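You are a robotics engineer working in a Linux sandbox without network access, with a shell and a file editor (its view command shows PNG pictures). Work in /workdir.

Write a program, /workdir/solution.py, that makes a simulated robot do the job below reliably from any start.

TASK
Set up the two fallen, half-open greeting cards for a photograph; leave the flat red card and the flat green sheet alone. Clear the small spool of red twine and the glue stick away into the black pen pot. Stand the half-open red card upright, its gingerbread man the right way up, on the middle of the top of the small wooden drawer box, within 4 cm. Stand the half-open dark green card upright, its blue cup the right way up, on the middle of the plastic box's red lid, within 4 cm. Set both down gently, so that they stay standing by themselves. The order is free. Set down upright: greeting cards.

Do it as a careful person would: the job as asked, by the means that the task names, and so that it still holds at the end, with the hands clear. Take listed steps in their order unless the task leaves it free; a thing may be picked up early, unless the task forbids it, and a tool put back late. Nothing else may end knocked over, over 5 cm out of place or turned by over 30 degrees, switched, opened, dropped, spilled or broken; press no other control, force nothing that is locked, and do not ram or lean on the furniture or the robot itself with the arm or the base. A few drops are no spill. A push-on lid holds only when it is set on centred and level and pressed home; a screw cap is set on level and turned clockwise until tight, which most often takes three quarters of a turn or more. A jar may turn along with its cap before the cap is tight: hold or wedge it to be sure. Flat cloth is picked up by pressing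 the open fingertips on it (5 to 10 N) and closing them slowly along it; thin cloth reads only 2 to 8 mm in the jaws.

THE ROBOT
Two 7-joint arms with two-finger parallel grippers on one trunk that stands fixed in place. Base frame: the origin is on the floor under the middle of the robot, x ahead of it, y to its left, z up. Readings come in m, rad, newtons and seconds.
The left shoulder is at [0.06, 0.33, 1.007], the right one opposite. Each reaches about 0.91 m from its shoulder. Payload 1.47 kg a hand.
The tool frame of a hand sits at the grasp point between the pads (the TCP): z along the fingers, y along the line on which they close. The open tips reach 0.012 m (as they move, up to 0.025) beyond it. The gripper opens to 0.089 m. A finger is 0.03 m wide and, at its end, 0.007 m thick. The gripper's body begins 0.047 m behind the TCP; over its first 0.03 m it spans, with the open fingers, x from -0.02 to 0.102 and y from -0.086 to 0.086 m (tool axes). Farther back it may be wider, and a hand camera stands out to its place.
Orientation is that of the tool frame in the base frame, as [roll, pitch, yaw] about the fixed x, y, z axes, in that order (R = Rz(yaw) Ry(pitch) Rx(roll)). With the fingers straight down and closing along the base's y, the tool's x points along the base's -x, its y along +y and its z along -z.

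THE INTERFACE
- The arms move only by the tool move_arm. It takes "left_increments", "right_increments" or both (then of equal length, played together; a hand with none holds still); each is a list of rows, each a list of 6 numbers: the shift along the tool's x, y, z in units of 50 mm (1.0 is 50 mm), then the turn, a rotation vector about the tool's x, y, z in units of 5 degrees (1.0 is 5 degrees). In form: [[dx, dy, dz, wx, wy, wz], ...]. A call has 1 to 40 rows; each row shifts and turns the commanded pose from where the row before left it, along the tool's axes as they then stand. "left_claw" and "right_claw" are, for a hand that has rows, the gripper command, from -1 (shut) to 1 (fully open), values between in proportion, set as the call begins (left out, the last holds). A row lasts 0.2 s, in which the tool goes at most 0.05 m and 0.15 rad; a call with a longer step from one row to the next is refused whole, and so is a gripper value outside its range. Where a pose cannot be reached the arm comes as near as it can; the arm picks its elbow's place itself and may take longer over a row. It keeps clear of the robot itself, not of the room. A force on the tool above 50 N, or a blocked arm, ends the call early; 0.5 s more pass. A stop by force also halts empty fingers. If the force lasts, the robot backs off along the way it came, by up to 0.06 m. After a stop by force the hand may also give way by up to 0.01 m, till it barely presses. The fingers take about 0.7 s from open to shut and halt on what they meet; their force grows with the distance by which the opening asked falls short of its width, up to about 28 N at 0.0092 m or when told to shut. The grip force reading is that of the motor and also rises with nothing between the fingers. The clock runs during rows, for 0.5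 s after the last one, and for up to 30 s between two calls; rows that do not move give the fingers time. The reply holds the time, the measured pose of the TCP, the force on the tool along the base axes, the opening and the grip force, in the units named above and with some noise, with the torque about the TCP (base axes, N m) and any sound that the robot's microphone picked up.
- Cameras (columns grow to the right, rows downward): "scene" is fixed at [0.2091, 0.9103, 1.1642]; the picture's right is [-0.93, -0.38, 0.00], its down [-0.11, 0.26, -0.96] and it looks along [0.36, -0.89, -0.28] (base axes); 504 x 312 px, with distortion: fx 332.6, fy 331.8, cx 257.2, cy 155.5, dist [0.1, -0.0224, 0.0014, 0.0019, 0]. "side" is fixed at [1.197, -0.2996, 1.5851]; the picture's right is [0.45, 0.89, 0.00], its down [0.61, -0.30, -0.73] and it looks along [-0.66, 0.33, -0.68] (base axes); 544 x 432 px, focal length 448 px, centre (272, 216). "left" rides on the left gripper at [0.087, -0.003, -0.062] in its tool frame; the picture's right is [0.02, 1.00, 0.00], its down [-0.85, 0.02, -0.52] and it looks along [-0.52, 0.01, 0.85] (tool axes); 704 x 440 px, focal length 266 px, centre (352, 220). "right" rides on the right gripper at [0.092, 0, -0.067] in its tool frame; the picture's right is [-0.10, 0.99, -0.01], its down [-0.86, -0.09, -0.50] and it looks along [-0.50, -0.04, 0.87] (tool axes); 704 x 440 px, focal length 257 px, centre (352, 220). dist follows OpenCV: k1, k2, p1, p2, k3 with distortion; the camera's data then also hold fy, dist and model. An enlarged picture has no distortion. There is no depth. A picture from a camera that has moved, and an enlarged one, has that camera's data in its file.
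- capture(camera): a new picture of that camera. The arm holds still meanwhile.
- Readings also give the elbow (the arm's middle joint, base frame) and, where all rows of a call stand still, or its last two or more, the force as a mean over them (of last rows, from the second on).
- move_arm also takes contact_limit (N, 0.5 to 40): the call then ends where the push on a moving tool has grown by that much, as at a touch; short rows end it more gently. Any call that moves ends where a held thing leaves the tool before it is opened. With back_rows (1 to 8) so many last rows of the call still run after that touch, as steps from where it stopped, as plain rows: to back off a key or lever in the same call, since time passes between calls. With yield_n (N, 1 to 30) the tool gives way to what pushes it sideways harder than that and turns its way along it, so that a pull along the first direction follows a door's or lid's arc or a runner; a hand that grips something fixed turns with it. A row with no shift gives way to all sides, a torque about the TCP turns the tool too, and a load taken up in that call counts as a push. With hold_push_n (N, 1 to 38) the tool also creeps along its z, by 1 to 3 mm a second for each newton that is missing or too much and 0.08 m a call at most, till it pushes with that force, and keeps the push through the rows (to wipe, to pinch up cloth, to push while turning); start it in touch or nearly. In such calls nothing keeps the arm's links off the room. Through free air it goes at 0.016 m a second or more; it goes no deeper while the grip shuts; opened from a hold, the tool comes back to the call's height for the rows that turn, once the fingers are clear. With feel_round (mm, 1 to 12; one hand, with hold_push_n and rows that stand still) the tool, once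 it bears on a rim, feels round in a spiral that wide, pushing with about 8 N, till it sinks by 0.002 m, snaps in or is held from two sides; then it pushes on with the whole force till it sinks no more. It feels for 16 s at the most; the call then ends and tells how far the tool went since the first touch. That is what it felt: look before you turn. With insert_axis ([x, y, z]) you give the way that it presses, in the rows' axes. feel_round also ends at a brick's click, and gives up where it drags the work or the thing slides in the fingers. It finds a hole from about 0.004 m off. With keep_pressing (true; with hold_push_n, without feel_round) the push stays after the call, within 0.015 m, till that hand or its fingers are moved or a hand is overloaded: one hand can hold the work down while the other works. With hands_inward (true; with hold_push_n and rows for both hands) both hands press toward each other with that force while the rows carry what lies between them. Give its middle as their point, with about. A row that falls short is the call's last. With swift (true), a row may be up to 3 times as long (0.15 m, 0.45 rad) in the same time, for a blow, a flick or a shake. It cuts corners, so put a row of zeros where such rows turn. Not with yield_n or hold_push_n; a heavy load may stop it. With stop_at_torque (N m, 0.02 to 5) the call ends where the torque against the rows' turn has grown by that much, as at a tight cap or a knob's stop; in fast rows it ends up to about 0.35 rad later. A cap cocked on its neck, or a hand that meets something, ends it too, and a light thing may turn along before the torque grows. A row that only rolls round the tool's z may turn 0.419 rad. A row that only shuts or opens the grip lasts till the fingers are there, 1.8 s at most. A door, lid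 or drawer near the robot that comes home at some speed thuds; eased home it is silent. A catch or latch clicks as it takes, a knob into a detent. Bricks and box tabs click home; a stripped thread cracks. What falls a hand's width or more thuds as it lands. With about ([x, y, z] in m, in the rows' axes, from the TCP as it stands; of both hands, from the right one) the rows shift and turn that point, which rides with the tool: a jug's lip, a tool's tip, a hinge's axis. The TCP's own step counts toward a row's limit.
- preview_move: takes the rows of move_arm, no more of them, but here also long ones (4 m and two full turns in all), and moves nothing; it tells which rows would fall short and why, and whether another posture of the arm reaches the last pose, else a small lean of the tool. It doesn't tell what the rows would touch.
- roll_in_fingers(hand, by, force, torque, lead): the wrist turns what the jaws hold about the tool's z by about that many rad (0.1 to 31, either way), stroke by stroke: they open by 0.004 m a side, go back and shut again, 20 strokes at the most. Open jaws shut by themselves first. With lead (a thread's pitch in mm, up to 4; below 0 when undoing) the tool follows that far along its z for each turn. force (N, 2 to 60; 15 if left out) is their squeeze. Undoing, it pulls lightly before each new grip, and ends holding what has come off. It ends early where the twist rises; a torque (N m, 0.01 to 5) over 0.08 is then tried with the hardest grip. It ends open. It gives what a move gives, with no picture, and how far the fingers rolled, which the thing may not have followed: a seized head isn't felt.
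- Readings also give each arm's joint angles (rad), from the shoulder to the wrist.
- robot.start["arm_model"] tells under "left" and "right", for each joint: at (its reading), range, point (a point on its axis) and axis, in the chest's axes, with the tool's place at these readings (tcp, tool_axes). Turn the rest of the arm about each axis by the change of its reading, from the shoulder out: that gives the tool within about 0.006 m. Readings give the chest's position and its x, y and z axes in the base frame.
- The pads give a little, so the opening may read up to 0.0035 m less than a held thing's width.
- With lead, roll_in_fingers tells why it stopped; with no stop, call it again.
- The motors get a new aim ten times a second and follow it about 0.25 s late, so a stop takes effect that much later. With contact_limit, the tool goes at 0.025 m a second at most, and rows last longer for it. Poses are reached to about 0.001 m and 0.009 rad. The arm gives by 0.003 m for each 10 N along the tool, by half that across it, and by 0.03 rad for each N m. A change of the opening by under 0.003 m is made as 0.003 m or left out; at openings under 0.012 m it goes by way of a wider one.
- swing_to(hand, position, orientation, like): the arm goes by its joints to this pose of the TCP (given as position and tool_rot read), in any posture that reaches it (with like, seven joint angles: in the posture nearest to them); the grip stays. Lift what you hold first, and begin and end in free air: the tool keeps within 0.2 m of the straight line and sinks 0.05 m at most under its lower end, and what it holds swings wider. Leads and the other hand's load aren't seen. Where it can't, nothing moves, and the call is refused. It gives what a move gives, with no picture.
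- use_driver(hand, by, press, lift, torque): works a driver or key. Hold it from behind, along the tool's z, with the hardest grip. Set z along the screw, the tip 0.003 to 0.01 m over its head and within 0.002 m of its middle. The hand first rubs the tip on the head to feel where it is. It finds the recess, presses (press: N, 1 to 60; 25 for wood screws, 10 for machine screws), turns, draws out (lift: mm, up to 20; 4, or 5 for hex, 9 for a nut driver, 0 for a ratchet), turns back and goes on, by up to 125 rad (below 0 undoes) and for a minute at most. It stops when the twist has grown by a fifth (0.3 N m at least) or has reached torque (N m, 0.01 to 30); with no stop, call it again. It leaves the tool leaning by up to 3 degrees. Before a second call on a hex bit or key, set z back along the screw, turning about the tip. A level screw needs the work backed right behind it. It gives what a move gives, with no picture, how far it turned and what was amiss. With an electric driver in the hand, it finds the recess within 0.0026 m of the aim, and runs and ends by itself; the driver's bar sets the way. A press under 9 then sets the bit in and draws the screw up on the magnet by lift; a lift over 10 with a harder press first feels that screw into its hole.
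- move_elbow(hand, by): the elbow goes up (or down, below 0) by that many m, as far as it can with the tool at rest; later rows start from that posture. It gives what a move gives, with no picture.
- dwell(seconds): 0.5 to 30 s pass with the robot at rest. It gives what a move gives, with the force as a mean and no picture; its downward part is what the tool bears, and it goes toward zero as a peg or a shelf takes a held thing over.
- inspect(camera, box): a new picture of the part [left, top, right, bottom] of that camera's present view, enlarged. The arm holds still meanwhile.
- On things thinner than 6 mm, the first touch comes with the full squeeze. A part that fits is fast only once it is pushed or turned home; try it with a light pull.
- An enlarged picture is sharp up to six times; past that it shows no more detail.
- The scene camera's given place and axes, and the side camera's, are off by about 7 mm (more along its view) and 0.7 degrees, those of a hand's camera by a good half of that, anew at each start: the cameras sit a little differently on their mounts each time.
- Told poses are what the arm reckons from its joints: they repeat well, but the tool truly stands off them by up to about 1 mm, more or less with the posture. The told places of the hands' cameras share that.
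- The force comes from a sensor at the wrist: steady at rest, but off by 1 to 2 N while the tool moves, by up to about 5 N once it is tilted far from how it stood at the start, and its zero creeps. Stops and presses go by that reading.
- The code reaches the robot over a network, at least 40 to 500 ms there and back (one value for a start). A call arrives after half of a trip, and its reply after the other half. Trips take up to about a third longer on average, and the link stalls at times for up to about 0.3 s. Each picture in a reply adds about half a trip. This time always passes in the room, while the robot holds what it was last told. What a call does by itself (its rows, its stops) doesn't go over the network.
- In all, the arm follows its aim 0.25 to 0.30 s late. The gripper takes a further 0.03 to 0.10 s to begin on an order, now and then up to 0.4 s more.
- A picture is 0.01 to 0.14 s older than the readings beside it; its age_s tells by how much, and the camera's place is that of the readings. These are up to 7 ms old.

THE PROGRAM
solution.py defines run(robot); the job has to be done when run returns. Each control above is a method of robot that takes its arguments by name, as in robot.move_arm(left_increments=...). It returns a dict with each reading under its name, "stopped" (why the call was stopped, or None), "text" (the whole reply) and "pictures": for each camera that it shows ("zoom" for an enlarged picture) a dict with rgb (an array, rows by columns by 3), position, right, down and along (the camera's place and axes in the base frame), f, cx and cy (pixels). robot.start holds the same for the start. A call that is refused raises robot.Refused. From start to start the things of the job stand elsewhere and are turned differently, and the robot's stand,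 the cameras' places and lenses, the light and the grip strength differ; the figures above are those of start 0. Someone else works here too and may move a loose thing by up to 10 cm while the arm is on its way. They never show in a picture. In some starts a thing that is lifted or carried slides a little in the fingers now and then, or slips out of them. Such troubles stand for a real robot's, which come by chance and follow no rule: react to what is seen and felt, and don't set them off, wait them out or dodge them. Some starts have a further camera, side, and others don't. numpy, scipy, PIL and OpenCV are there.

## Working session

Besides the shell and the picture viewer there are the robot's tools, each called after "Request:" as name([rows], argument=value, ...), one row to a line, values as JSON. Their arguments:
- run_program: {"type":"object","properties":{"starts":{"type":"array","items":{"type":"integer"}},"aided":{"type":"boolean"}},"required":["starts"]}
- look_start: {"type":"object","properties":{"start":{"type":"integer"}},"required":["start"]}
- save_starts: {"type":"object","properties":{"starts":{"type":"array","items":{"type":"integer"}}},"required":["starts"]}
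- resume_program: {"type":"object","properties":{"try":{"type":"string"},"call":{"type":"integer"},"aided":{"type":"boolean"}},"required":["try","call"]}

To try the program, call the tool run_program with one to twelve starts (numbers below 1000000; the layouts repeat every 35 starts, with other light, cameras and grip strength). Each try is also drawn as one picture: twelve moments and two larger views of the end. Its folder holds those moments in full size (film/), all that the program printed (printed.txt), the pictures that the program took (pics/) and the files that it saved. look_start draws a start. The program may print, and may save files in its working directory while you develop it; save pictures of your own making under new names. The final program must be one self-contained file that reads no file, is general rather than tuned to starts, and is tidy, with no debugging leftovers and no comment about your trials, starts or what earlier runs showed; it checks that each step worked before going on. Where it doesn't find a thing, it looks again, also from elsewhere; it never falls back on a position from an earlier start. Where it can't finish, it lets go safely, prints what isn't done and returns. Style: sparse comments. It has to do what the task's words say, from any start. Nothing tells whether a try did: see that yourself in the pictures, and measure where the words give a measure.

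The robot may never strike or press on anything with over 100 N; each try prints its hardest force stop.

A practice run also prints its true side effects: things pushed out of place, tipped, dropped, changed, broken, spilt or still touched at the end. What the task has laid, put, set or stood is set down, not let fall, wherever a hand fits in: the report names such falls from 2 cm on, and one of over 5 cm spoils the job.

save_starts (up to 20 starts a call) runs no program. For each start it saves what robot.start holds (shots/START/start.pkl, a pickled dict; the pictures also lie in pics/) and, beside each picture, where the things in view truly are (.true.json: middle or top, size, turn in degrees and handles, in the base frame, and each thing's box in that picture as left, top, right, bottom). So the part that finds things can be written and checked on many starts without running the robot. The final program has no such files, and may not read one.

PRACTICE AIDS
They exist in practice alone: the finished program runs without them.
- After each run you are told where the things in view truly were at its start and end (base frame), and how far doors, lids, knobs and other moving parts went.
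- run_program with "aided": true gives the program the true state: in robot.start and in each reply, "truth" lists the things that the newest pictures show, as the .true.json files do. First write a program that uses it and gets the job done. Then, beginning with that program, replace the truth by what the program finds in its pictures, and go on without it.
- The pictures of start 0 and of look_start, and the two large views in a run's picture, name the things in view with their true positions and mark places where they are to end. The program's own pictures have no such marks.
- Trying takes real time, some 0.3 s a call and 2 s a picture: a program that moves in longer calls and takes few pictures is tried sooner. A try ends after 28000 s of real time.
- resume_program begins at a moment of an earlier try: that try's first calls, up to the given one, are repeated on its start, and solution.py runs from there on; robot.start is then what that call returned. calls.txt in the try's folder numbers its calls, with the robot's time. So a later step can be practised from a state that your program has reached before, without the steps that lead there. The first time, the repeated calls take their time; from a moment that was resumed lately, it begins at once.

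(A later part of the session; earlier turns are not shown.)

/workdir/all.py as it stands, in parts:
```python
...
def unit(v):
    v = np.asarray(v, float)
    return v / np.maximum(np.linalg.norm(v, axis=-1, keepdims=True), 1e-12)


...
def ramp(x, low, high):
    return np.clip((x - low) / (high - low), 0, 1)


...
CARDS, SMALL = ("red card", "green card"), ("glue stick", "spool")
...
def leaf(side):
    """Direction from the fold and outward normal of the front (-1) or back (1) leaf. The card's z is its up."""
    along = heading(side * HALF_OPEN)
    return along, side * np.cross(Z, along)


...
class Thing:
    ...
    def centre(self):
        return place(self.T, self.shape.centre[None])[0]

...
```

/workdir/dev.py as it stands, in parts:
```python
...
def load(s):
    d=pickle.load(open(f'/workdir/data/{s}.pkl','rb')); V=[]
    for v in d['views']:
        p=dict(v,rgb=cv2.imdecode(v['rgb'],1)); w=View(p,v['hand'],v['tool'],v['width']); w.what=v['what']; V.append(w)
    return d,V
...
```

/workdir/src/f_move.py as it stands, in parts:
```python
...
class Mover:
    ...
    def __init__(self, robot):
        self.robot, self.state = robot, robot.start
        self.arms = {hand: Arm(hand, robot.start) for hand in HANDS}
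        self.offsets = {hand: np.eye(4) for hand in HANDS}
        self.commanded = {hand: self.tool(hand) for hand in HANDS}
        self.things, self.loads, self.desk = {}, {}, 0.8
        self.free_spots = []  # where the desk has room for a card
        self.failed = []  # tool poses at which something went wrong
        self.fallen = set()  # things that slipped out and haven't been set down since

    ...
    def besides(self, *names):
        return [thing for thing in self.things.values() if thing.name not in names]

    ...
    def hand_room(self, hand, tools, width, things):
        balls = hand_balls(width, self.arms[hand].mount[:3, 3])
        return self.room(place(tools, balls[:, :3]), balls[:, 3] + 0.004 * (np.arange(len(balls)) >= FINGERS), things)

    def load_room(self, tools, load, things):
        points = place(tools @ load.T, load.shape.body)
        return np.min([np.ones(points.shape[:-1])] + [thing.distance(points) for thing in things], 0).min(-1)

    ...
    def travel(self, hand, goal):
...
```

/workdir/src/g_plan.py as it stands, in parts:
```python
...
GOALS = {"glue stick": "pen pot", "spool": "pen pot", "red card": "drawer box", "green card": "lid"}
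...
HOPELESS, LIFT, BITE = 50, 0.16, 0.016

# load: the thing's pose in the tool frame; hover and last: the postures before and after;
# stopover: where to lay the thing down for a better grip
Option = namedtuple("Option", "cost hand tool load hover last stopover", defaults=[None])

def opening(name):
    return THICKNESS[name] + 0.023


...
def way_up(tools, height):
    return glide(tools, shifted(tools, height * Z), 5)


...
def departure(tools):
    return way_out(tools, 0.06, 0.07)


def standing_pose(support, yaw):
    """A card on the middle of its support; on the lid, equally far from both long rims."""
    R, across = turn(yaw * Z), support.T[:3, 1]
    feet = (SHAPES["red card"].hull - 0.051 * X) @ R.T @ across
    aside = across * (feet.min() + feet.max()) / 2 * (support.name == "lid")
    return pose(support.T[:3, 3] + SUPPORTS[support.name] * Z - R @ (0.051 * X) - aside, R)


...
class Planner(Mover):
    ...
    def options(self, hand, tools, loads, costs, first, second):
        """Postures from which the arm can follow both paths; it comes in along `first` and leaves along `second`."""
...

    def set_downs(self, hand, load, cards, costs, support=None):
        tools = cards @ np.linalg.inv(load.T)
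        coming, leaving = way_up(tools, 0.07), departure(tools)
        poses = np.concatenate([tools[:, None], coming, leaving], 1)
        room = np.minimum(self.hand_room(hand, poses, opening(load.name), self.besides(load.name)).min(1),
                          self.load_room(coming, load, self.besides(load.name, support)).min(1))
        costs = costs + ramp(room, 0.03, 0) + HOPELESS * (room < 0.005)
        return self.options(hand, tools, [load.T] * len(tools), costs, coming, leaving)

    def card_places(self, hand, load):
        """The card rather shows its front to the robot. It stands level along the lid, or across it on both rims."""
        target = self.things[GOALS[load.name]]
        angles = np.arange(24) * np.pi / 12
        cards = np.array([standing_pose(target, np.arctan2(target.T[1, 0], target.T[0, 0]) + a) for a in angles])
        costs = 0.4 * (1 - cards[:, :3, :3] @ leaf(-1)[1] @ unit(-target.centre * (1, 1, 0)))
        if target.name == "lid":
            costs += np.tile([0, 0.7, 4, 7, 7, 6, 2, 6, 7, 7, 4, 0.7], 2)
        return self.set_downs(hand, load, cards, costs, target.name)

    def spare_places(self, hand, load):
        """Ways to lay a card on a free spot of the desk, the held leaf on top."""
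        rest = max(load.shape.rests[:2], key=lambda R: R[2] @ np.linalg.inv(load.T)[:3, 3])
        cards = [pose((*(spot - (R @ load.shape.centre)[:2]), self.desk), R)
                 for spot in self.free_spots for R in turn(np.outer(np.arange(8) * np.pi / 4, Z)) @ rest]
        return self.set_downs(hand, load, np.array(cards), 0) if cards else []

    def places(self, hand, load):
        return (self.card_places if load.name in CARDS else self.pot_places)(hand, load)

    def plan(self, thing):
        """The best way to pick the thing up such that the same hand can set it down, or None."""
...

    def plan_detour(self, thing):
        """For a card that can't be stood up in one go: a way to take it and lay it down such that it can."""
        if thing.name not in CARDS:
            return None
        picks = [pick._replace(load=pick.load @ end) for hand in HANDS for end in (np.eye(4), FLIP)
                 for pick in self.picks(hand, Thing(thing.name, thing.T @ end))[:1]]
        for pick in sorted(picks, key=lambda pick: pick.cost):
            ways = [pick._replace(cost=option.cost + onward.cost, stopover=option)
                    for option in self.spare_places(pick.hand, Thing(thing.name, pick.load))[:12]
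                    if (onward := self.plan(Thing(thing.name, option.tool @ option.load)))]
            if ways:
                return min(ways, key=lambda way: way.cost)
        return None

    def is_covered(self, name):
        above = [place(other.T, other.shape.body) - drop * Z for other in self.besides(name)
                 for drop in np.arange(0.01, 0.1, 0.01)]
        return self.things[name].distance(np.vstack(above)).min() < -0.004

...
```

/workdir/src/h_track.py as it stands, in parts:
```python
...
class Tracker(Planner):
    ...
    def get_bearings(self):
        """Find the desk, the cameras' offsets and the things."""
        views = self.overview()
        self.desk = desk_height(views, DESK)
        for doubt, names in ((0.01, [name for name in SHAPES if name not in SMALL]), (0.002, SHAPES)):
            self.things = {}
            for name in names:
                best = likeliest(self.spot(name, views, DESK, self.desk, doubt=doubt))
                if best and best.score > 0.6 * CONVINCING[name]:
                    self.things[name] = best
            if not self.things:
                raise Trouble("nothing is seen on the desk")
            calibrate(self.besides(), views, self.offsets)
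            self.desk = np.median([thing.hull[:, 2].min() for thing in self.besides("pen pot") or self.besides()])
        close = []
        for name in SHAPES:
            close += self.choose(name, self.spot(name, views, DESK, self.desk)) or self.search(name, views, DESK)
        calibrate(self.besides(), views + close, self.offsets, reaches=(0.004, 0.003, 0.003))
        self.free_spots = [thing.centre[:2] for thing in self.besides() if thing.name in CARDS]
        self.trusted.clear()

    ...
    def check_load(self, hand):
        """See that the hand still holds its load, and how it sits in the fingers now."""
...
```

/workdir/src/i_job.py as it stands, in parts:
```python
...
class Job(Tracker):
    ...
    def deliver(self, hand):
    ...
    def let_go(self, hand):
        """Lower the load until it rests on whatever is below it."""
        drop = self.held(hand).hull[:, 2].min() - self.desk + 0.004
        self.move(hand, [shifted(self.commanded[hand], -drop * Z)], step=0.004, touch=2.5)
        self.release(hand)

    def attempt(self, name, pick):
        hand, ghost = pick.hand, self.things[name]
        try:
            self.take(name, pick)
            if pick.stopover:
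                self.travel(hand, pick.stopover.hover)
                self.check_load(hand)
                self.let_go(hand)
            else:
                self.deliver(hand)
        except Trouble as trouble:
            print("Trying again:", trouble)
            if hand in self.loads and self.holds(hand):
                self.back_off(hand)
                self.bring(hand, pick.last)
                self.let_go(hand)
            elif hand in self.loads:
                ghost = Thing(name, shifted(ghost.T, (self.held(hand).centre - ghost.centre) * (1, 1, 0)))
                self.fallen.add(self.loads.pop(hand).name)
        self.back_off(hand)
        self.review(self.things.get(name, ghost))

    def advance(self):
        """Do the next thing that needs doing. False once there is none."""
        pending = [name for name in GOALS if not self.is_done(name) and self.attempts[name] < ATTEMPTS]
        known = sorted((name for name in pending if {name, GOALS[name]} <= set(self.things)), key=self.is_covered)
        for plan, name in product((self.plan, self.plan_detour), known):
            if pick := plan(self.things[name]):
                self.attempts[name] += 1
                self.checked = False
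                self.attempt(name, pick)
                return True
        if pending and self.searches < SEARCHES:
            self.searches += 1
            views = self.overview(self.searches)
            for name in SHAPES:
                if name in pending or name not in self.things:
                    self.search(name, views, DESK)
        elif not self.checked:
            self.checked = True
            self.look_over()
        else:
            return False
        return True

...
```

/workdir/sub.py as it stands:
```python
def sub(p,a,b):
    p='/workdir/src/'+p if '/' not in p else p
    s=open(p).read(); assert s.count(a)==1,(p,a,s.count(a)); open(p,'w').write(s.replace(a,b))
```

```bash
cd /workdir && cp -r src src_with_detour && python - <<'E'
import re
from sub import sub
sub('g_plan.py','''# load: the thing's pose in the tool frame; hover and last: the postures before and after;
# stopover: where to lay the thing down for a better grip
Option = namedtuple("Option", "cost hand tool load hover last stopover", defaults=[None])''','''# load: the thing's pose in the tool frame; hover and last: the postures before and after
Option = namedtuple("Option", "cost hand tool load hover last")''')
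s=open('src/g_plan.py').read()
a=s.index('    def set_downs('); b=s.index('    def places(')
s=s[:a]+'''    def card_places(self, hand, load):
        """The card rather shows its front to the robot. It stands level along the lid, or across it on both rims."""
        target = self.things[GOALS[load.name]]
        angles = np.arange(24) * np.pi / 12
        cards = np.array([standing_pose(target, np.arctan2(target.T[1, 0], target.T[0, 0]) + a) for a in angles])
        costs = 0.4 * (1 - cards[:, :3, :3] @ leaf(-1)[1] @ unit(-target.centre * (1, 1, 0)))
        if target.name == "lid":
            costs += np.tile([0, 0.7, 4, 7, 7, 6, 2, 6, 7, 7, 4, 0.7], 2)
        tools = cards @ np.linalg.inv(load.T)
        coming, leaving = way_up(tools, 0.07), departure(tools)
        poses = np.concatenate([tools[:, None], coming, leaving], 1)
        room = np.minimum(self.hand_room(hand, poses, opening(load.name), self.besides(load.name)).min(1),
                          self.load_room(coming, load, self.besides(load.name, target.name)).min(1))
        costs += ramp(room, 0.03, 0) + HOPELESS * (room < 0.005)
        return self.options(hand, tools, [load.T] * len(tools), costs, coming, leaving)

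'''+s[b:]
a=s.index('    def plan_detour('); b=s.index('    def is_covered(')
s=s[:a]+s[b:]
open('src/g_plan.py','w').write(s)
sub('f_move.py','''        self.free_spots = []  # where the desk has room for a card
''','')
sub('h_track.py','''        self.free_spots = [thing.centre[:2] for thing in self.besides() if thing.name in CARDS]
''','')
sub('i_job.py','''            if pick.stopover:
                self.travel(hand, pick.stopover.hover)
                self.check_load(hand)
                self.let_go(hand)
            else:
                self.deliver(hand)
''','''            self.deliver(hand)
''')
sub('i_job.py','''        for plan, name in product((self.plan, self.plan_detour), known):
            if pick := plan(self.things[name]):''','''        for name in known:
            if pick := self.plan(self.things[name]):''')
E
cat src/*.py > /tmp/final.py; python -m pyflakes /tmp/final.py 2>&1 | head; awk 'length>125' /tmp/final.py | wc -l; awk 'length>120' /tmp/final.py | wc -l; cat devsrc/log.py; cat sm.sh lg.sh
```

```text
python3.13: No module named pyflakes
6
15


# ---------------------------------------------------------------- DEV LOGGING
import pickle,time,traceback
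_N={'lid':'lid','green card':'cocoa thank-you card','red card':'gingerbread greeting card','drawer box':'small drawer box','pen pot':'pen pot','glue stick':'glue stick','spool':'twine spool'}
_L=dict(log=[],views=[],fits=[],job=None,truth={},depth=0)
def _log(*a):
    j=_L['job']; _L['log'].append('%6.1f '%j.state['time_s']+' '.join(str(x) for x in a))
def _r(v,k=1e3): return np.round(np.asarray(v)*k,1).tolist()
class _Robot:
    def __init__(s,r): s._r=r; s.start=r.start; s.Refused=r.Refused
    def __getattr__(s,n):
        f=getattr(s._r,n)
        def g(**k):
            out=f(**k)
            if 'truth' in out: _L['truth']={t['name']:t for t in out['truth']}
            if n=='move_arm':
                h='left' if 'left_increments' in k else 'right'
                _log('   mv',h[0],len(k[h+'_increments']),k.get(h+'_claw',''),k.get('contact_limit',''),_r(out[h+'_position']),'F',_r(out[h+'_ft_force'],1),'w',out[h+'_width'],out['stopped'] or '',[l for l in out['text'].splitlines() if 'sound' in l.lower() or 'thud' in l])
            elif n=='swing_to':
                h=k['hand']; _log('   sw',h[0],_r(out[h+'_position']),'dq %.2f'%np.abs(np.array(out[h+'_joint angles'])-k['like']).max(),'w',out[h+'_width'],out['stopped'] or '')
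            return out
        return g
_look=Mover.look
def look(self,hand,thing=None):
    v=_look(self,hand,thing); v.n=len(_L['views']); v.truth=_L['truth']
    _L['views'].append(dict(rgb=cv2.imencode('.png',v.rgb)[1],f=v.f,cx=v.middle[0]+.5,cy=v.middle[1]+.5,position=v.told[:3,3],right=v.told[:3,0],down=v.told[:3,1],along=v.told[:3,2],
        hand=hand,tool=self.tool(hand),width=self.width(hand),what=thing and thing.name,truth=_L['truth'],T=v.T,things={n:t.T for n,t in self.things.items()},
        held={self.loads[h].name:self.held(h).T for h in self.loads},desk=self.desk))
    return v
Mover.look=look
_fit=fit
def fit(thing,views,others,play,floor=None,**k):
    new=_fit(thing,views,others,play,floor,**k)
    if floor is None and not (_L.get('quiet')):
        t=views[-1].truth.get(_N[thing.name]); st=thing.step_to(new)
        _log('  fit',thing.name,[v.n for v in views],'%.2f/%.2f'%(new.support,new.score),'step',_r(st[:3]),_r(st[3:],57.3),*(['err',_r(new.centre-t['centre']),t.get('tilt')] if t and 'centre' in t else []))
        _L['fits'].append((thing.name,[v.n for v in views],thing.T,new.T,new.score))
    return new
def _wrap(cls,name,show=lambda s,a,r:''):
    f=getattr(cls,name)
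    def g(self,*a,**k):
        _log(name,*[x if isinstance(x,str) else x.name for x in a if isinstance(x,(str,Thing))]); t0=time.process_time()
        try: r=f(self,*a,**k)
        except Trouble as e:
            _log(name,'TROUBLE',e); raise
        x=show(self,a,r)
        if x: _log(' ->',x,'cpu %.1f'%(time.process_time()-t0))
        return r
    setattr(cls,name,g)
_wrap(Planner,'plan',lambda s,a,r:'none' if r is None else '%s %.1f tilt %d steeper %d'%(r.hand,r.cost,np.degrees(np.arccos(min(1,-r.tool[2,2]))),np.degrees(gap(r.tool@r.load,a[0].T)[1])))
_wrap(Planner,'plan_detour',lambda s,a,r:'detour none' if r is None else 'detour %s %.1f'%(r.hand,r.cost))
_wrap(Tracker,'get_bearings',lambda s,a,r:'desk %.4f '%s.desk+' '.join('%s %s'%(n,_r(t.centre)) for n,t in s.things.items()))
_wrap(Tracker,'choose',lambda s,a,r:' '.join('%s %.2f %s'%(t.name[:3],t.score,np.round(t.centre,2)) for t in sorted(a[1],key=lambda t:-t.score)[:3])+' taken'*bool(r))
for _n in ('locate','search','confirm','check_load','overview'): _wrap(Tracker,_n)
for _n in ('take','carry','put_in','stand','let_go','review','look_over','free_hands'):
    if hasattr(Job,_n): _wrap(Job,_n)
_cl=Tracker.check_load
def _cl2(self,hand):
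    b=self.held(hand); n0=len(_L['fits']); k0=len(_L['log'])
    try: _cl(self,hand)
    finally:
        F=_L['fits'][n0:]
        if len(F)>1:
            k=int(np.argmax([f[4] for f in F])); del _L['fits'][n0:]; _L['fits'].append(F[k])
            lines=_L['log'][k0:]; fl=[l for l in lines if ' fit ' in l]; del _L['log'][k0:]
            st=b.step_to(Thing(b.name,F[k][3])); _L['log']+=[l for l in lines if ' fit ' not in l]+[fl[k]+' #%d slid %s %s'%(k,_r(st[:3]),_r(st[3:],57.3))]
Tracker.check_load=_cl2
_init=Job.__init__
def _i(self,robot): _init(self,robot); _L['job']=self
Job.__init__=_i
_run=run
def run(robot):
    try: _run(_Robot(robot))
    except Exception:
        traceback.print_exc(limit=-4); _log(traceback.format_exc())
    finally:
        open('log.txt','w').write('\n'.join(_L['log'])+'\n')
        pickle.dump(dict(views=_L['views'],fits=_L['fits']),open('views.pkl','wb'))
#!/bin/sh
# one line per run: locates, troubles, largest slide
for r in runs/$1_*; do python - $r <<'P'
import sys,re,numpy as np
L=open(sys.argv[1]+'/log.txt').read().splitlines()
ev=[l.split(None,1)[1].replace(" isn't where it should be","?").replace('TROUBLE the ','!') for l in L if re.search(r'\d (locate|let_go|free_hands)|(take|carry|put_in|stand|review|overview) TROUBLE|INJECTED|-> none',l)]
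sl=[(np.linalg.norm(eval(m.group(3))),np.linalg.norm(eval(m.group(2))),m.group(1)) for l in L if (m:=re.search(r'fit (\w+).*slid (\[.*?\]) (\[.*?\])',l))]
ld=[(np.linalg.norm(eval(m.group(2))),m.group(1)) for l in L if (m:=re.search(r'fit (glue|spool)[a-z ]*\[\d+\] \S+ step (\[.*?\])',l))]
pl=[m.group(1)[0]+m.group(2) for l in L if (m:=re.search(r'-> (left|right) (\S+)',l))]
print(sys.argv[1][9:],' '.join(pl),'| slid %.1fdeg %.1fmm %s'%max(sl,default=(0,0,'')),'small %.1f %s |'%max(ld,default=(0,'')),'; '.join(ev))
P
done
#!/bin/sh
# short log of a run
sed -n '/-> desk/,$p' runs/$1/log.txt | grep -v -E '^ *[0-9.]+ +(sw . .* w [0-9.]+ $|mv . .* w [0-9.]+  \[\]$|confirm [lr]|check_load [lr]|carry [lr]|choose)' | cut -c1-${2:-170}
```

```bash
cd /workdir && cat src/b_arm.py src/c_view.py src/e_find.py
```

```text
# ---------------------------------------------------------------- the arms

FULL_OPEN = 0.0888
STRAIGHT_ELBOW = 0.55
FINGERS = 32  # the first balls of the hand's shape


def linkage(width):
    return np.arcsin((width / 2 - 0.009) / 0.055)


def tip_reach(width):
    return 0.055 * np.cos(linkage(width)) - 0.0297


def hand_balls(width, camera):
    """The hand's shape in the tool frame, as rows of x, y, z, radius."""
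    h, tip, knuckle = width / 2, tip_reach(width), linkage(width) + 0.46
    side = [(x, h + 0.0035, tip - z, 0.0035) for x in (-0.0115, 0, 0.0115) for z in (0.0035, 0.018, 0.034)]
    side += [(x, h + 0.008, tip - z, 0.004) for x in (-0.004, 0.004) for z in (0.009, 0.03)]
    side += [(x, h + 0.011, tip - 0.046, 0.008) for x in (-0.007, 0.007)] + [(0, h + 0.026, tip - 0.061, 0.008)]
    back = [(0, 0.035 + 0.05 * np.sin(knuckle), 0.05 * np.cos(knuckle) - 0.091, 0.008),
            (0.014, 0.042, -0.058, 0.011), (-0.014, 0.042, -0.058, 0.011), (0, 0.026, -0.074, 0.027),
            (0, 0.018, -0.1, 0.034), (0, 0.008, -0.135, 0.04)]
    mirror = np.array([1, -1, 1, 1])
    body = [(0, 0, -0.175, 0.041), (0, 0, -0.22, 0.045), (0, 0, -0.25, 0.045), (-0.04, 0, -0.104, 0.03),
            (*(camera + (0.011, 0, -0.017)), 0.025), (0.068, 0, -0.112, 0.012)]
    return np.vstack([side, side * mirror, back, back * mirror, body])


class Arm:
    """Kinematics and shape of one arm; everything works on stacks of postures."""

    def __init__(self, hand, start):
        model, A = start["arm_model"][hand], np.array(start["chest axes"], float)
        chest = np.array(start["chest position"], float)
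        self.at = np.array(model["at"], float)
        self.low, self.high = np.array(model["range"], float).T
        self.low[3] = STRAIGHT_ELBOW
        self.point, self.axis = np.array(model["point"]) @ A + chest, unit(np.array(model["axis"]) @ A)
        self.tool = pose(np.array(model["tcp"]) @ A + chest, turn(turn_of((np.array(model["tool_axes"]) @ A).T)))
        self.cross = np.array([np.cross(np.eye(3), a) for a in self.axis])
        self.shoulder = self.point[0]
        self.mount = np.linalg.inv(tool_pose(start, hand)) @ camera_pose(start["pictures"][hand])

    def forward(self, q):
        d = q - self.at
        sin, cos = np.sin(d)[..., None, None], 1 - np.cos(d)[..., None, None]
        R, t = np.broadcast_to(np.eye(3), (*d.shape[:-1], 3, 3)), 0
        points, spins = np.empty((2, *d.shape, 3))
        for j, K in enumerate(self.cross):
            points[..., j, :], spins[..., j, :] = R @ self.point[j] + t, R @ self.axis[j]
            R = R @ (np.eye(3) + sin[..., j, :, :] * K + cos[..., j, :, :] * (K @ K))
            t = points[..., j, :] - R @ self.point[j]
        T = np.zeros((*d.shape[:-1], 4, 4))
        T[..., :3, :3], T[..., :3, 3], T[..., 3, 3] = R, t, 1
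        return T @ self.tool, points, spins

    def solve(self, goal, q, rounds):
        """Least joint motion toward the goal, as the robot's own control does it."""
        for k in range(rounds + 1):
            T, points, spins = self.forward(q)
            error = np.hstack([goal[..., :3, 3] - T[:, :3, 3],
                               0.3 * turn_of(goal[..., :3, :3] @ T[:, :3, :3].transpose(0, 2, 1))])
            if k < rounds:
                J = np.concatenate([np.cross(spins, T[:, None, :3, 3] - points), 0.3 * spins], 2)
                dq = (J @ np.linalg.solve(J.transpose(0, 2, 1) @ J + 1e-4 * np.eye(6), error[..., None]))[..., 0]
                q = np.clip(q + dq / np.maximum(1, np.abs(dq).max(1) / 0.4)[:, None], self.low, self.high)
        return q, np.linalg.norm(error, axis=1)

    def strain(self, q):
        room = np.minimum(q - self.low, self.high - q)
        room[..., 3] *= 2
        return (np.maximum(0, 0.6 - room) ** 2).sum(-1) * 6 + 0.3 * q[..., 2] ** 2 + np.minimum(q[..., 1] + 0.5, 0) ** 2

    def postures(self, goals, keep=4):
        """A few different good postures for each goal: the goals' numbers and the postures."""
        seeds = np.array([(-a, 0.2, a, 1.6, b, 1.3, c) for a in (-0.7, 0, 0.7) for b in (-1.3, 0, 1.3)
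                          for c in (-2, 0, 2)])
        out = goals[:, :3, 3] - 0.2 * goals[:, :3, 2] - self.shoulder
        q = np.tile(seeds, (len(goals), 1, 1))
        q[..., 0] += (self.axis[0, 2] * np.arctan2(out[:, 1], out[:, 0]))[:, None]
        q, error = self.solve(np.repeat(goals, len(seeds), 0), q.reshape(-1, 7), 22)
        inside = np.minimum(q - self.low, self.high - q).min(1) > 0.03
        cost = np.where((error < 1e-3) & inside, self.strain(q), np.inf).reshape(len(goals), -1)
        index, found = [], []
        for i, (qs, costs) in enumerate(zip(q.reshape(len(goals), -1, 7), cost)):
            taken = []
            for k in np.argsort(costs):
                if costs[k] < 4 and len(taken) < keep and all(np.abs(qs[k] - t).max() > 0.45 for t in taken):
                    taken.append(qs[k])
            index += [i] * len(taken)
            found += taken
        return np.array(index, int), np.array(found).reshape(-1, 7)

    def follow(self, q, paths):
        """The postures along each tool path, and the worst strain (infinite where it can't be followed)."""
        track, cost = np.zeros((*paths.shape[:2], 7)), np.zeros(len(q))
        q = np.array(q, float)
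        for k in range(paths.shape[1]):
            live = np.isfinite(cost)
            if not live.any():
                break
            new, error = self.solve(paths[live, k], q[live], 3)
            bad = (error > 0.002) | (np.minimum(new - self.low, self.high - new).min(1) < 0.02)
            cost[live] = np.where(bad, np.inf, np.maximum(cost[live], self.strain(new)))
            q[live] = new
            track[:, k] = q
        return track, cost

    def balls(self, q, width):
        """Centres and radii: the hand first, then the forearm, then the upper arm."""
        T, points, _ = self.forward(q)
        hand = hand_balls(width, self.mount[:3, 3])
        shoulder, elbow, wrist = (points[..., j, None, :] for j in (0, 3, 4))
        t = np.linspace(0, 1, 5)[:, None]
        centres = np.concatenate([place(T, hand[:, :3]), wrist + (elbow - wrist) * t,
                                  elbow + (shoulder - elbow) * t[1:]], -2)
        return centres, np.r_[hand[:, 3], 0.055, 0.06, 0.065, 0.07, 0.075, [0.07] * 4]


def tool_pose(state, hand):
    return pose(state[hand + "_position"], Rotation.from_euler("xyz", state[hand + "_tool_rot"]).as_matrix())


def camera_pose(picture):
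    R = np.column_stack([picture["right"], picture["down"], picture["along"]])
    return pose(picture["position"], turn(turn_of(R)))


# ---------------------------------------------------------------- pictures

def ramp(x, low, high):
    return np.clip((x - low) / (high - low), 0, 1)


def blur(image, sigma):
    return cv2.GaussianBlur(image, (0, 0), sigma)


class View:
    """One picture of a hand's camera, with the hand's own fingers masked out."""

    def __init__(self, picture, hand, tool, width):
        self.hand, self.rgb, self.f = hand, np.asarray(picture["rgb"], np.uint8), picture["f"]
        self.middle = np.array([picture["cx"], picture["cy"]]) - 0.5
        self.T = self.told = camera_pose(picture)
        self.free, self.blurred = np.ones(self.rgb.shape[:2], np.uint8), {}
        balls = hand_balls(width, np.zeros(3))
        pad, link, root = np.arange(13), np.r_[13, 14, 15, 32, 33, 34], np.r_[15, 32, 35]
        other = lambda part: part + np.where(part < FINGERS, 16, 6)
        corners = np.array([(x, y, z) for x in (-1, 1) for y in (-1, 1) for z in (-1, 1)])
        palm = corners * (0.03, 0.055, 0.02) + (0, 0, -0.065)
        for part in (pad, link, root, other(pad), other(link), other(root)):
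            self.cover(self.free, place(tool, (balls[part, None, :3] + corners * (balls[part, None, 3:] + 0.002))
                                        .reshape(-1, 3)), 0)
        self.cover(self.free, place(tool, palm), 0)

    def smooth(self, sigma=0.7):
        level = int(np.clip(np.round(np.log2(sigma / 0.7)), 0, 3))
        if level not in self.blurred:
            self.blurred[level] = blur(self.rgb, 0.7 * 2 ** level)
        return self.blurred[level]

    @cached_property
    def colours(self):
        r, g, b = np.log(self.smooth().astype(np.float32) + 6).transpose(2, 0, 1)
        light, plain = np.exp((r + g + b) / 3), ramp(np.abs(r - g), 0.35, 0.2)
        maps = dict(red=ramp(r - g, 0.38, 0.6), green=ramp(g - r, 0.1, 0.3), dark=ramp(light, 80, 55) * plain,
                    grey=ramp(np.abs(r - b), 0.3, 0.12) * ramp(light, 45, 65) * plain,
                    wood=ramp(r - b, 0.15, 0.3) * ramp(r - g, 0.5, 0.35) * ramp(r - g, -0.1, 0))
        return {name: np.uint8(255 * m) for name, m in maps.items()}

    @property
    def eye(self):
        return self.T[:3, 3]

    def project(self, points):
        c = (points - self.eye) @ self.T[:3, :3]
        return np.clip(c[..., :2] * (self.f / np.maximum(c[..., 2:], 1e-4)) + self.middle, -2e4, 2e4)

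    def cover(self, mask, points, value):
        cv2.fillConvexPoly(mask, cv2.convexHull(np.round(self.project(points)).astype(np.int32)), value)

    def sample(self, image, points):
        pixels = self.project(points).astype(np.float32)
        flat = np.resize(pixels, (pixels.size // 2 // 256 + 1, 256, 2))
        values = cv2.remap(image, flat, None, cv2.INTER_LINEAR)
        return values.reshape(-1, *image.shape[2:])[:pixels.size // 2].reshape(*points.shape[:-1], *image.shape[2:])

    def flat(self, image, grid, z):
        """The image as it would lie on the level plane at height z; rows go along x, columns along y."""
        corner, step, shape = grid
        plane = np.column_stack([step * Y, step * X, np.r_[corner, z] - self.eye])
        H = np.array([[self.f, 0, self.middle[0]], [0, self.f, self.middle[1]], [0, 0, 1]]) @ self.T[:3, :3].T @ plane
        out = cv2.warpPerspective(image, H, shape[::-1], flags=cv2.INTER_LINEAR | cv2.WARP_INVERSE_MAP)
        out[np.add.outer(H[2, 1] * np.arange(shape[0]), H[2, 0] * np.arange(shape[1])) + H[2, 2] < 0.01] = 0
        return out


def grid_over(low, high, step):
    return np.array(low, float), step, tuple(int(n) for n in np.ceil(np.subtract(high, low) / step))


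def desk_height(views, area):
    """The height at which the pictures, laid flat, agree best."""
    grid = grid_over(*area, 0.008)
    layers = []
    for view in views:
        grey = np.log(view.rgb.mean(2, dtype=np.float32) + 8)
        layers.append(np.tanh(10 * (blur(grey, 2) - blur(grey, 6))) * view.free)
    heights = np.arange(0.6, 0.92, 0.005)
    agreement = []
    for z in heights:
        flats = np.array([view.flat(layer, grid, z) for view, layer in zip(views, layers)])
        agreement.append((flats.sum(0) ** 2).sum() / (flats ** 2).sum())
    return heights[np.argmax(agreement)]


# ---------------------------------------------------------------- finding things

def open_pixels(view, thing, others):
    """Where the picture is neither hand nor another thing that hides this one or has its colour."""
    mask = view.free.copy()
    for other in others:
        nearer = thing.T.any() and np.linalg.norm(other.centre - view.eye) < np.linalg.norm(thing.centre - view.eye)
        if other.name != "pen pot" and (nearer or other.shape.skin[0][0] == thing.shape.skin[0][0]):
            view.cover(mask, other.hull, 0)
    return mask


# Per outline sample: its place, the outward direction, offsets along that, the edge strength at each offset,
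# the usual strength of the texture round it, and the size of a pixel there.
Scan = namedtuple("Scan", "points out offsets strength texture pixel")


def scan(thing, view, mask, reach):
    """Edge strength across the thing's expected outline, averaged along it so that fine patterns cancel."""
    rows, R = thing.shape.outline, thing.T[:3, :3]
    sight = unit((view.eye - thing.T[:3, 3]) @ R - rows[:, :3])
    first, second = (sight * rows[:, 6:9]).sum(1), (sight * rows[:, 9:12]).sum(1)
    rim, out = first * second < 0, np.cross(rows[:, 3:6], sight)
    shown = (rim | (np.minimum(first, second) > 0.1) & (rows[:, 12] > 0)) & (np.linalg.norm(out, axis=1) > 0.25)
    if thing.name in CARDS:
        crossing = other_leaf(rows[:, :3], sight)
        rim, shown = rim & (crossing == 0), shown & (crossing <= 0)
    out = unit(out * (out * (rows[:, 6:9] + rows[:, 9:12])).sum(1)[:, None]) @ R.T
    points = place(thing.T, rows[:, :3])
    pixel = np.abs((points - view.eye) @ view.T[:3, 2]) / view.f
    offsets = np.maximum(reach / 7, 0.7 * pixel)[:, None] * np.arange(-8, 9)
    probes = points[:, None] + offsets[..., None] * out[:, None]
    k = shown & view.sample(mask, probes[:, 4:13:4]).all(1)
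    lengthwise = 0.0015 * np.arange(-2, 3)[:, None, None, None] * (rows[k, None, 3:6] @ R.T)
    rgb = view.sample(view.smooth(0.04 * reach / np.median(pixel)), probes[k] + lengthwise).mean(0)
    drop = (rgb[:, :-2] - rgb[:, 2:]) / (rgb.mean(1, keepdims=True) + 15)
    strength, inside = np.linalg.norm(drop, axis=2), view.sample(view.free, probes[k])
    if thing.shape.tint is not None:
        strength = np.where(rim[k, None], drop @ thing.shape.tint, 0.5 * strength)
    return Scan(points[k], out[k], offsets[k, 1:-1], np.maximum(strength, 0) * inside[:, :-2] * inside[:, 2:],
                np.median(np.abs(strength), axis=1), pixel[k])


def scan_all(thing, views, masks, reach):
    return Scan(*map(np.concatenate, zip(*(scan(thing, view, mask, reach) for view, mask in zip(views, masks)))))


def measure(edges, reach):
    """How far the pictured edges lie from the expected ones, and with what weight."""
    before, middle, after = edges.strength[:, :-2], edges.strength[:, 1:-1], edges.strength[:, 2:]
    clear = np.where((middle >= before) & (middle >= after), middle / (middle + 0.1), 0)
    clear = clear * np.exp(-0.5 * (edges.offsets[:, 1:-1] / np.maximum(0.7 * reach, 1.5 * edges.pixel[:, None])) ** 2)
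    i, k = np.arange(len(clear)), clear.argmax(1)
    a, b, c = before[i, k], middle[i, k], after[i, k]
    miss = edges.offsets[i, k + 1] + edges.offsets[:, 8] * np.clip((a - c) / (2 * (a - 2 * b + c) - 1e-6), -0.5, 0.5)
    return miss, clear[i, k] ** 2 / (0.001 ** 2 + edges.pixel ** 2)


def best_shift(thing, views, masks, play, frame, reach=0.012):
    """Of all small shifts, the one that lays most of the outline on edges."""
    edges = scan_all(thing, views, masks, reach)
    shifts = (np.indices((13, 13, 13)).reshape(3, -1).T - 6) * reach / 7
    shifts = shifts[(np.linalg.norm(shifts / play, axis=1) < 2.5) & (np.linalg.norm(shifts, axis=1) < reach)]
    at = np.clip(np.round(shifts @ frame.T @ edges.out.T / edges.offsets[:, 8]).astype(int) + 7, 0, 14)
    votes = 1 + (edges.strength / (edges.strength + 0.15))[np.arange(len(edges.out)), at].sum(1)
    return frame @ shifts[np.argmax(votes * (1 - 0.02 * ((shifts / play) ** 2).sum(1)))]


def resting(thing, floor):
    """The step (shift and turn) that would bring the thing to rest on a level floor."""
    ups = [thing.T[:3, :3] @ (rest[2] * (1, flip, flip)) for rest in thing.shape.rests for flip in (1, -1)]
    if thing.shape.turns == 0:
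        axis = thing.T[:3, 2]
        ups = [axis, -axis] + [unit(Z - axis * axis[2] + 1e-9)] * (len(thing.shape.rests) > 1)
    return np.r_[0, 0, floor - thing.hull[:, 2].min(), np.cross(max(ups, key=lambda v: v[2]), Z)]


WIDE, NARROW = (0.016, 0.011, 0.007, 0.004, 0.003), (0.005, 0.003, 0.002)


def fit(thing, views, others, play, floor=None, frame=np.eye(3), reaches=NARROW):
    """A copy of the thing with its outline drawn onto the pictured edges.

    play: how far it may well shift and turn, in the axes of `frame`, from where it is or from rest on `floor`.
    """
    masks = [open_pixels(view, thing, others) for view in views]
    shift, both = best_shift(thing, views, masks, play[:3], frame), np.kron(np.eye(2), frame)
    prior = both @ np.diag(np.array(play) ** -2.0) @ both.T
    starts = [thing] + [Thing(thing.name, shifted(thing.T, shift))] * int(np.linalg.norm(shift) > 0.002)
    return likeliest([settle(start, views, masks, prior, floor, reaches) for start in starts], 1.07)


def likeliest(things, favour=1.0):
    """The best of these fits; the first one's score counts so much more."""
    return max(things, key=lambda thing: thing.score * (favour if thing is things[0] else 1), default=None)


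def settle(start, views, masks, prior, floor, reaches):
    new = Thing(start.name, start.T)
    for reach in reaches:
        edges = scan_all(new, views, masks, reach)
        miss, weight = measure(edges, reach)
        J, step = np.hstack([edges.out, np.cross(edges.points - new.centre, edges.out)]), np.zeros(6)
        aim = new.step_to(start) if floor is None else resting(new, floor)
        for _ in range(4):
            w = 0.1 * weight / (1 + ((miss - J @ step) / (0.25 * reach)) ** 2)
            step = np.linalg.solve((J.T * w) @ J + prior, (J.T * w) @ miss + prior @ aim)
        new.nudge(step)
    new.support = outline_support(scan_all(new, views, masks, 0.005))
    new.score = new.support * colour_support(new, views, masks)
    return new


def outline_support(edges):
    """How clearly the outline lies on edges, 0 to 1, in the direction in which it does so least."""
    on, out = edges.strength[:, 6:9].max(1), edges.out
    clear = np.maximum(0, (on - edges.texture) / (on + edges.texture + 0.04))
    mean, slack = clear.sum() / (len(on) + 5), (2 + 0.03 * len(on)) * np.eye(3)
    return min(mean, np.linalg.eigvals(np.linalg.solve(out.T @ out + slack, (out.T * clear) @ out + mean * slack)).real.min())


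def colour_support(thing, views, masks):
    support = 1.0
    for colour, points, weight, facing, least in thing.shape.skin:
        points, facing, shown, count = place(thing.T, points), facing @ thing.T[:3, :3].T, 0.0, 1.0
        for view, mask in zip(views, masks):
            seen = view.sample(mask, points) * 1.0 * ((unit(view.eye - points) * facing).sum(1) > least)
            shown, count = shown + seen @ view.sample(view.colours[colour], points) / 255, count + seen.sum()
        support *= ramp((shown + 0.4) / count, 0.1, 0.6) if weight > 0 else 1 + 0.5 * weight * shown / count
    return support


class Layers:
    """Colours and edges of several pictures, laid flat at any height and averaged."""

    STEP = 0.005

    def __init__(self, views, masks, area):
        self.views, self.masks, self.cache = views, masks, {}
        self.grid = grid_over(*area, self.STEP)

    def get(self, kind, z):
        key = kind, round(z / 0.003)
        if key not in self.cache:
            total, count = 0, 0.7
            for view, mask in zip(self.views, self.masks):
                seen = cv2.erode(view.flat(mask, self.grid, z), np.ones((3, 3))).astype(np.float32)
                if seen.any():
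                    layer = self.edges(view, z) if kind == "edge" else view.flat(view.colours[kind], self.grid, z) / 255
                    total, count = total + layer * seen, count + seen
            self.cache[key] = np.broadcast_to(total / count, self.grid[2])
        return self.cache[key]

    def edges(self, view, z):
        """Complex: the size tells how clear an edge is, the angle is twice that of its normal."""
        corner, step, (rows, columns) = self.grid
        flat = np.log(view.flat(view.smooth(), (corner - step / 4, step / 2, (2 * rows, 2 * columns)), z) + np.float32(15))
        gx, gy = cv2.Sobel(flat, -1, 0, 1, scale=0.25), cv2.Sobel(flat, -1, 1, 0, scale=0.25)
        ones = np.ones((1, 3))
        twice = np.dstack([cv2.transform(gx * gx - gy * gy, ones), cv2.transform(2 * gx * gy, ones)])
        twice /= cv2.transform(gx * gx + gy * gy, ones)[..., None] + 0.01
        return blur(cv2.resize(twice, (columns, rows), interpolation=cv2.INTER_AREA), 0.7) @ np.array([1, 1j], np.complex64)


def guesses(name, views, others, area, floor, rests, count):
    """The best places and turns of a thing at rest, by trying them all."""
    shape, margin = SHAPES[name], 34
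    masks = [open_pixels(view, Thing(name, np.zeros((4, 4))), others) for view in views]
    layers = Layers(views, masks, (np.subtract(area[0], margin * Layers.STEP), np.add(area[1], margin * Layers.STEP)))
    rows, columns = np.array(layers.grid[2]) - 2 * margin
    found = []
    for rest in rests:
        T = pose(-rest @ shape.centre, rest)
        T[2, 3] += floor - place(T, shape.hull)[:, 2].min()
        probes = []
        for colour, points, weight, facing, _ in shape.skin:
            points = place(T, points[facing @ rest[2] > -0.3])
            probes += [(layers.get(colour, round(p[2] / 0.006) * 0.006), p, 0, weight / len(points)) for p in points]
        points, along = place(T, shape.outline[:, :3]), shape.outline[:, 3:6] @ rest.T
        level = np.abs(along[:, 2]) < 0.01
        level &= points[:, 2] > points[level, 2].max() - 0.003
        probes += [(layers.get("edge", points[level, 2].mean()), p, np.arctan2(t[1], t[0]), -1.5 / level.sum())
                   for p, t in zip(points[level], along[level])]
        best, best_yaw = np.full((rows, columns), -9, np.float32), np.zeros((rows, columns))
        span = 2 * np.pi / max(1, shape.turns) if shape.turns or rest[2, 2] < 0.5 else 0.01
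        for yaw in np.arange(0, span, min(0.3, 0.008 / shape.half.max())):
            score, R = np.zeros((rows, columns), np.float32), turn(yaw * Z)[:2, :2] / Layers.STEP
            for layer, p, angle, weight in probes:
                i, j = np.round(R @ p[:2]).astype(int) + margin
                part = layer[i:i + rows, j:j + columns]
                score += weight * ((part * np.exp(-2j * (angle + yaw))).real if np.iscomplexobj(part) else part)
            best_yaw[score > best] = yaw
            best = np.maximum(best, score)
        peaks = np.argwhere((best >= cv2.dilate(best, np.ones((5, 5)))) & (best > 0.1))
        for i, j in peaks[np.argsort(-best[tuple(peaks.T)])[:count]]:
            where = pose(np.r_[area[0] + Layers.STEP * np.array([i, j]), 0], turn(best_yaw[i, j] * Z))
            found.append(Thing(name, where @ T))
    return found


def leaning_guesses(name, views, others, area, floor, count=8):
    """Poses of a card that may lean on something: random ones, improved until they fit its colour in all pictures."""
    shape, random, maps = SHAPES[name], np.random.default_rng(0), []
    for view in views:
        seen = open_pixels(view, Thing(name, np.zeros((4, 4))), others)
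        maps.append(blur((view.colours[shape.skin[0][0]] / np.float32(255) - 0.4) * seen, 1.5))
    inner = 0.94 * (shape.outline[::3, :3] - shape.centre)
    probes, weights = np.vstack([inner, 1.2 * inner]), np.repeat([1, -0.6], len(inner))

    def shown(points):
        return sum(view.sample(image, points) for view, image in zip(views, maps))

    def scores(centres, turns):
        points = centres[:, None] + probes @ turns.transpose(0, 2, 1)
        return shown(points) @ weights - 1e4 * np.maximum(0, floor - points[:, :len(inner), 2].min(1))

    cells = random.uniform((*area[0], floor + 0.03), (*area[1], floor + 0.2), (int(2e5 * np.prod(area[1] - area[0])), 3))
    centres = cells[random.choice(np.argsort(-shown(cells[:, None] + 0.3 * inner[::6]).sum(1))[:200], 3000)]
    turns = Rotation.from_quat(random.normal(size=(3000, 4))).as_matrix()
    best = np.argsort(-scores(centres, turns))[:120]
    for size in np.geomspace(0.3, 0.02, 30):
        steps = size * random.normal(size=(120, 8, 6)) * (np.arange(8) > 0)[:, None]
        centres = (centres[best, None] + 0.04 * steps[..., :3]).reshape(-1, 3)
        turns = turn(steps[..., 3:].reshape(-1, 3)) @ np.repeat(turns[best], 8, 0)
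        score = scores(centres, turns)
        best = score.reshape(120, 8).argmax(1) + 8 * np.arange(120)
    found = []
    for k in best[np.argsort(-score[best])]:
        T = pose(centres[k] - turns[k] @ shape.centre, turns[k])
        if all(np.dot(gap(other.T, same), (10, 1)) > 0.3 for other in found for same in (T, T @ FLIP)):
            found.append(Thing(name, T))
    return found[:count]


def calibrate(things, views, offsets, reaches=(0.014, 0.01, 0.007, 0.005, 0.004, 0.003, 0.003)):
    """Fit the things and the small offset of each hand's camera on its bracket together."""
    size = 6 * (len(things) + len(HANDS))
    for reach in reaches:
        blocks, prior, aim = [], np.zeros((size // 6, 6)), np.zeros((size // 6, 6))
        for k, thing in enumerate(things):
            aim[k, 3:] = resting(thing, 0)[3:]
            prior[k] = [0.03 ** -2] * 3 + [(0.1 if thing.name in CARDS else 0.002) ** -2] * 2 + [0.3 ** -2]
            others = [other for other in things if other is not thing]
            for view in views:
                edges = scan(thing, view, open_pixels(view, thing, others), reach)
                (points, out, *_), (miss, weight) = edges, measure(edges, reach)
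                J, R = np.zeros((len(points), size // 6, 6)), view.T[:3, :3]
                J[:, k] = np.hstack([out, np.cross(points - thing.centre, out)])
                J[:, len(things) + HANDS.index(view.hand)] = -np.hstack([out @ R, np.cross(points - view.eye, out) @ R])
                blocks.append((J.reshape(-1, size), miss, weight / (3 + 1e-6 * weight.sum() / 2)))
        for k, hand in enumerate(HANDS, len(things)):
            prior[k], aim[k] = np.repeat([0.004, 0.007], 3) ** -2, -np.r_[offsets[hand][:3, 3], turn_of(offsets[hand][:3, :3])]
        J, miss, weight = map(np.concatenate, zip(*blocks))
        step = np.zeros(size)
        for _ in range(4):
            w = weight / (1 + ((miss - J @ step) / (0.25 * reach)) ** 2)
            step = np.linalg.solve((J.T * w) @ J + np.diag(prior.ravel()), (J.T * w) @ miss + (prior * aim).ravel())
        steps = step.reshape(-1, 6)
        for thing, part in zip(things, steps):
            thing.nudge(part)
        for hand, part in zip(HANDS, steps[len(things):]):
            offsets[hand] = offsets[hand] @ pose(part[:3], turn(part[3:]))
        for view in views:
            view.T = view.told @ offsets[view.hand]
```

```bash
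cd /workdir && sed -i '/plan_detour/d' devsrc/log.py && grep -n '.\{121,\}' src/*.py; python - <<'E'
import ast,re,collections
s=open('/tmp/final.py').read(); t=ast.parse(s)
words=collections.Counter(re.findall(r'[A-Za-z_]\w*',s))
names=set()
for n in ast.walk(t):
    if isinstance(n,(ast.FunctionDef,ast.ClassDef)): names.add(n.name)
    if isinstance(n,ast.Attribute) and isinstance(n.ctx,ast.Store): names.add(n.attr)
    if isinstance(n,ast.alias): names.add(n.asname or n.name)
for n in t.body:
    if isinstance(n,ast.Assign): names|={x.id for x in ast.walk(n) if isinstance(x,ast.Name) and isinstance(x.ctx,ast.Store)}
print([n for n in names if words[n]<2])
for f in ast.walk(t):
    if isinstance(f,ast.FunctionDef):
        st={x.id for x in ast.walk(f) if isinstance(x,ast.Name) and isinstance(x.ctx,ast.Store)}|{a.arg for a in f.args.args}
        ld={x.id for x in ast.walk(f) if isinstance(x,ast.Name) and isinstance(x.ctx,ast.Load)}
        if st-ld-{'_','self'}: print(f.name,st-ld)
E
```

```text
src/d_shape.py:117:    shape = Shape(np.vstack(outline), hull, coats, (lying, lying @ FLIP[:3, :3], np.eye(3), turn(np.pi / 2 * Y)), 1, tint)
src/d_shape.py:123:    shape = Shape(np.vstack(outline), np.vstack([ring((0, 0), radius, z)[0] for z in (0, height)]), skin, turns=0, **more)
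src/d_shape.py:135:                [coat("red", patch(np.array([-0.075, -0.04, LID_FLOOR]), 0.15 * X, 0.08 * Y, (7, 4)))], turns=2, tint=redder)
src/d_shape.py:145:                      [coat("dark", circle(0.03, POT_FLOOR)), coat("dark", circle(0.055, POT_FLOOR), -0.5)], tint=darker)
src/e_find.py:121:    return min(mean, np.linalg.eigvals(np.linalg.solve(out.T @ out + slack, (out.T * clear) @ out + mean * slack)).real.min())
src/e_find.py:159:        flat = np.log(view.flat(view.smooth(), (corner - step / 4, step / 2, (2 * rows, 2 * columns)), z) + np.float32(15))
src/e_find.py:164:        return blur(cv2.resize(twice, (columns, rows), interpolation=cv2.INTER_AREA), 0.7) @ np.array([1, 1j], np.complex64)
src/e_find.py:219:    cells = random.uniform((*area[0], floor + 0.03), (*area[1], floor + 0.2), (int(2e5 * np.prod(area[1] - area[0])), 3))
src/e_find.py:254:            prior[k], aim[k] = np.repeat([0.004, 0.007], 3) ** -2, -np.r_[offsets[hand][:3, 3], turn_of(offsets[hand][:3, :3])]
src/f_move.py:54:                np.maximum(self.desk + 0.66 - centres[..., 2], 0.62 - np.linalg.norm((centres - arm.shoulder)[..., :2], axis=-1))]
src/f_move.py:56:            post = solid_distance(centres, pose(self.arms[side].shoulder - 0.12 * Z), np.array([0.065, 0.065, 0.18]), True)
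src/f_move.py:131:        for vias in ([], [self.raised(hand, (start + goal) / 2)], [lifted], [above], [lifted, above], [lifted, between, above],
src/g_plan.py:169:        turns = np.array([turn(a * Z) @ axes(-Z, back) @ turn(tilt * Y) for a in np.arange(12) * np.pi / 6 for tilt in tilts])
src/g_plan.py:175:        others = [thing for thing in self.besides(load.name) if np.linalg.norm(thing.centre - pot.centre) > POT_RADIUS + 0.01]
src/h_track.py:97:        found = sorted((thing for thing in found if thing.score > 0.3 * CONVINCING[name]), key=lambda thing: -thing.score)
['run']
```

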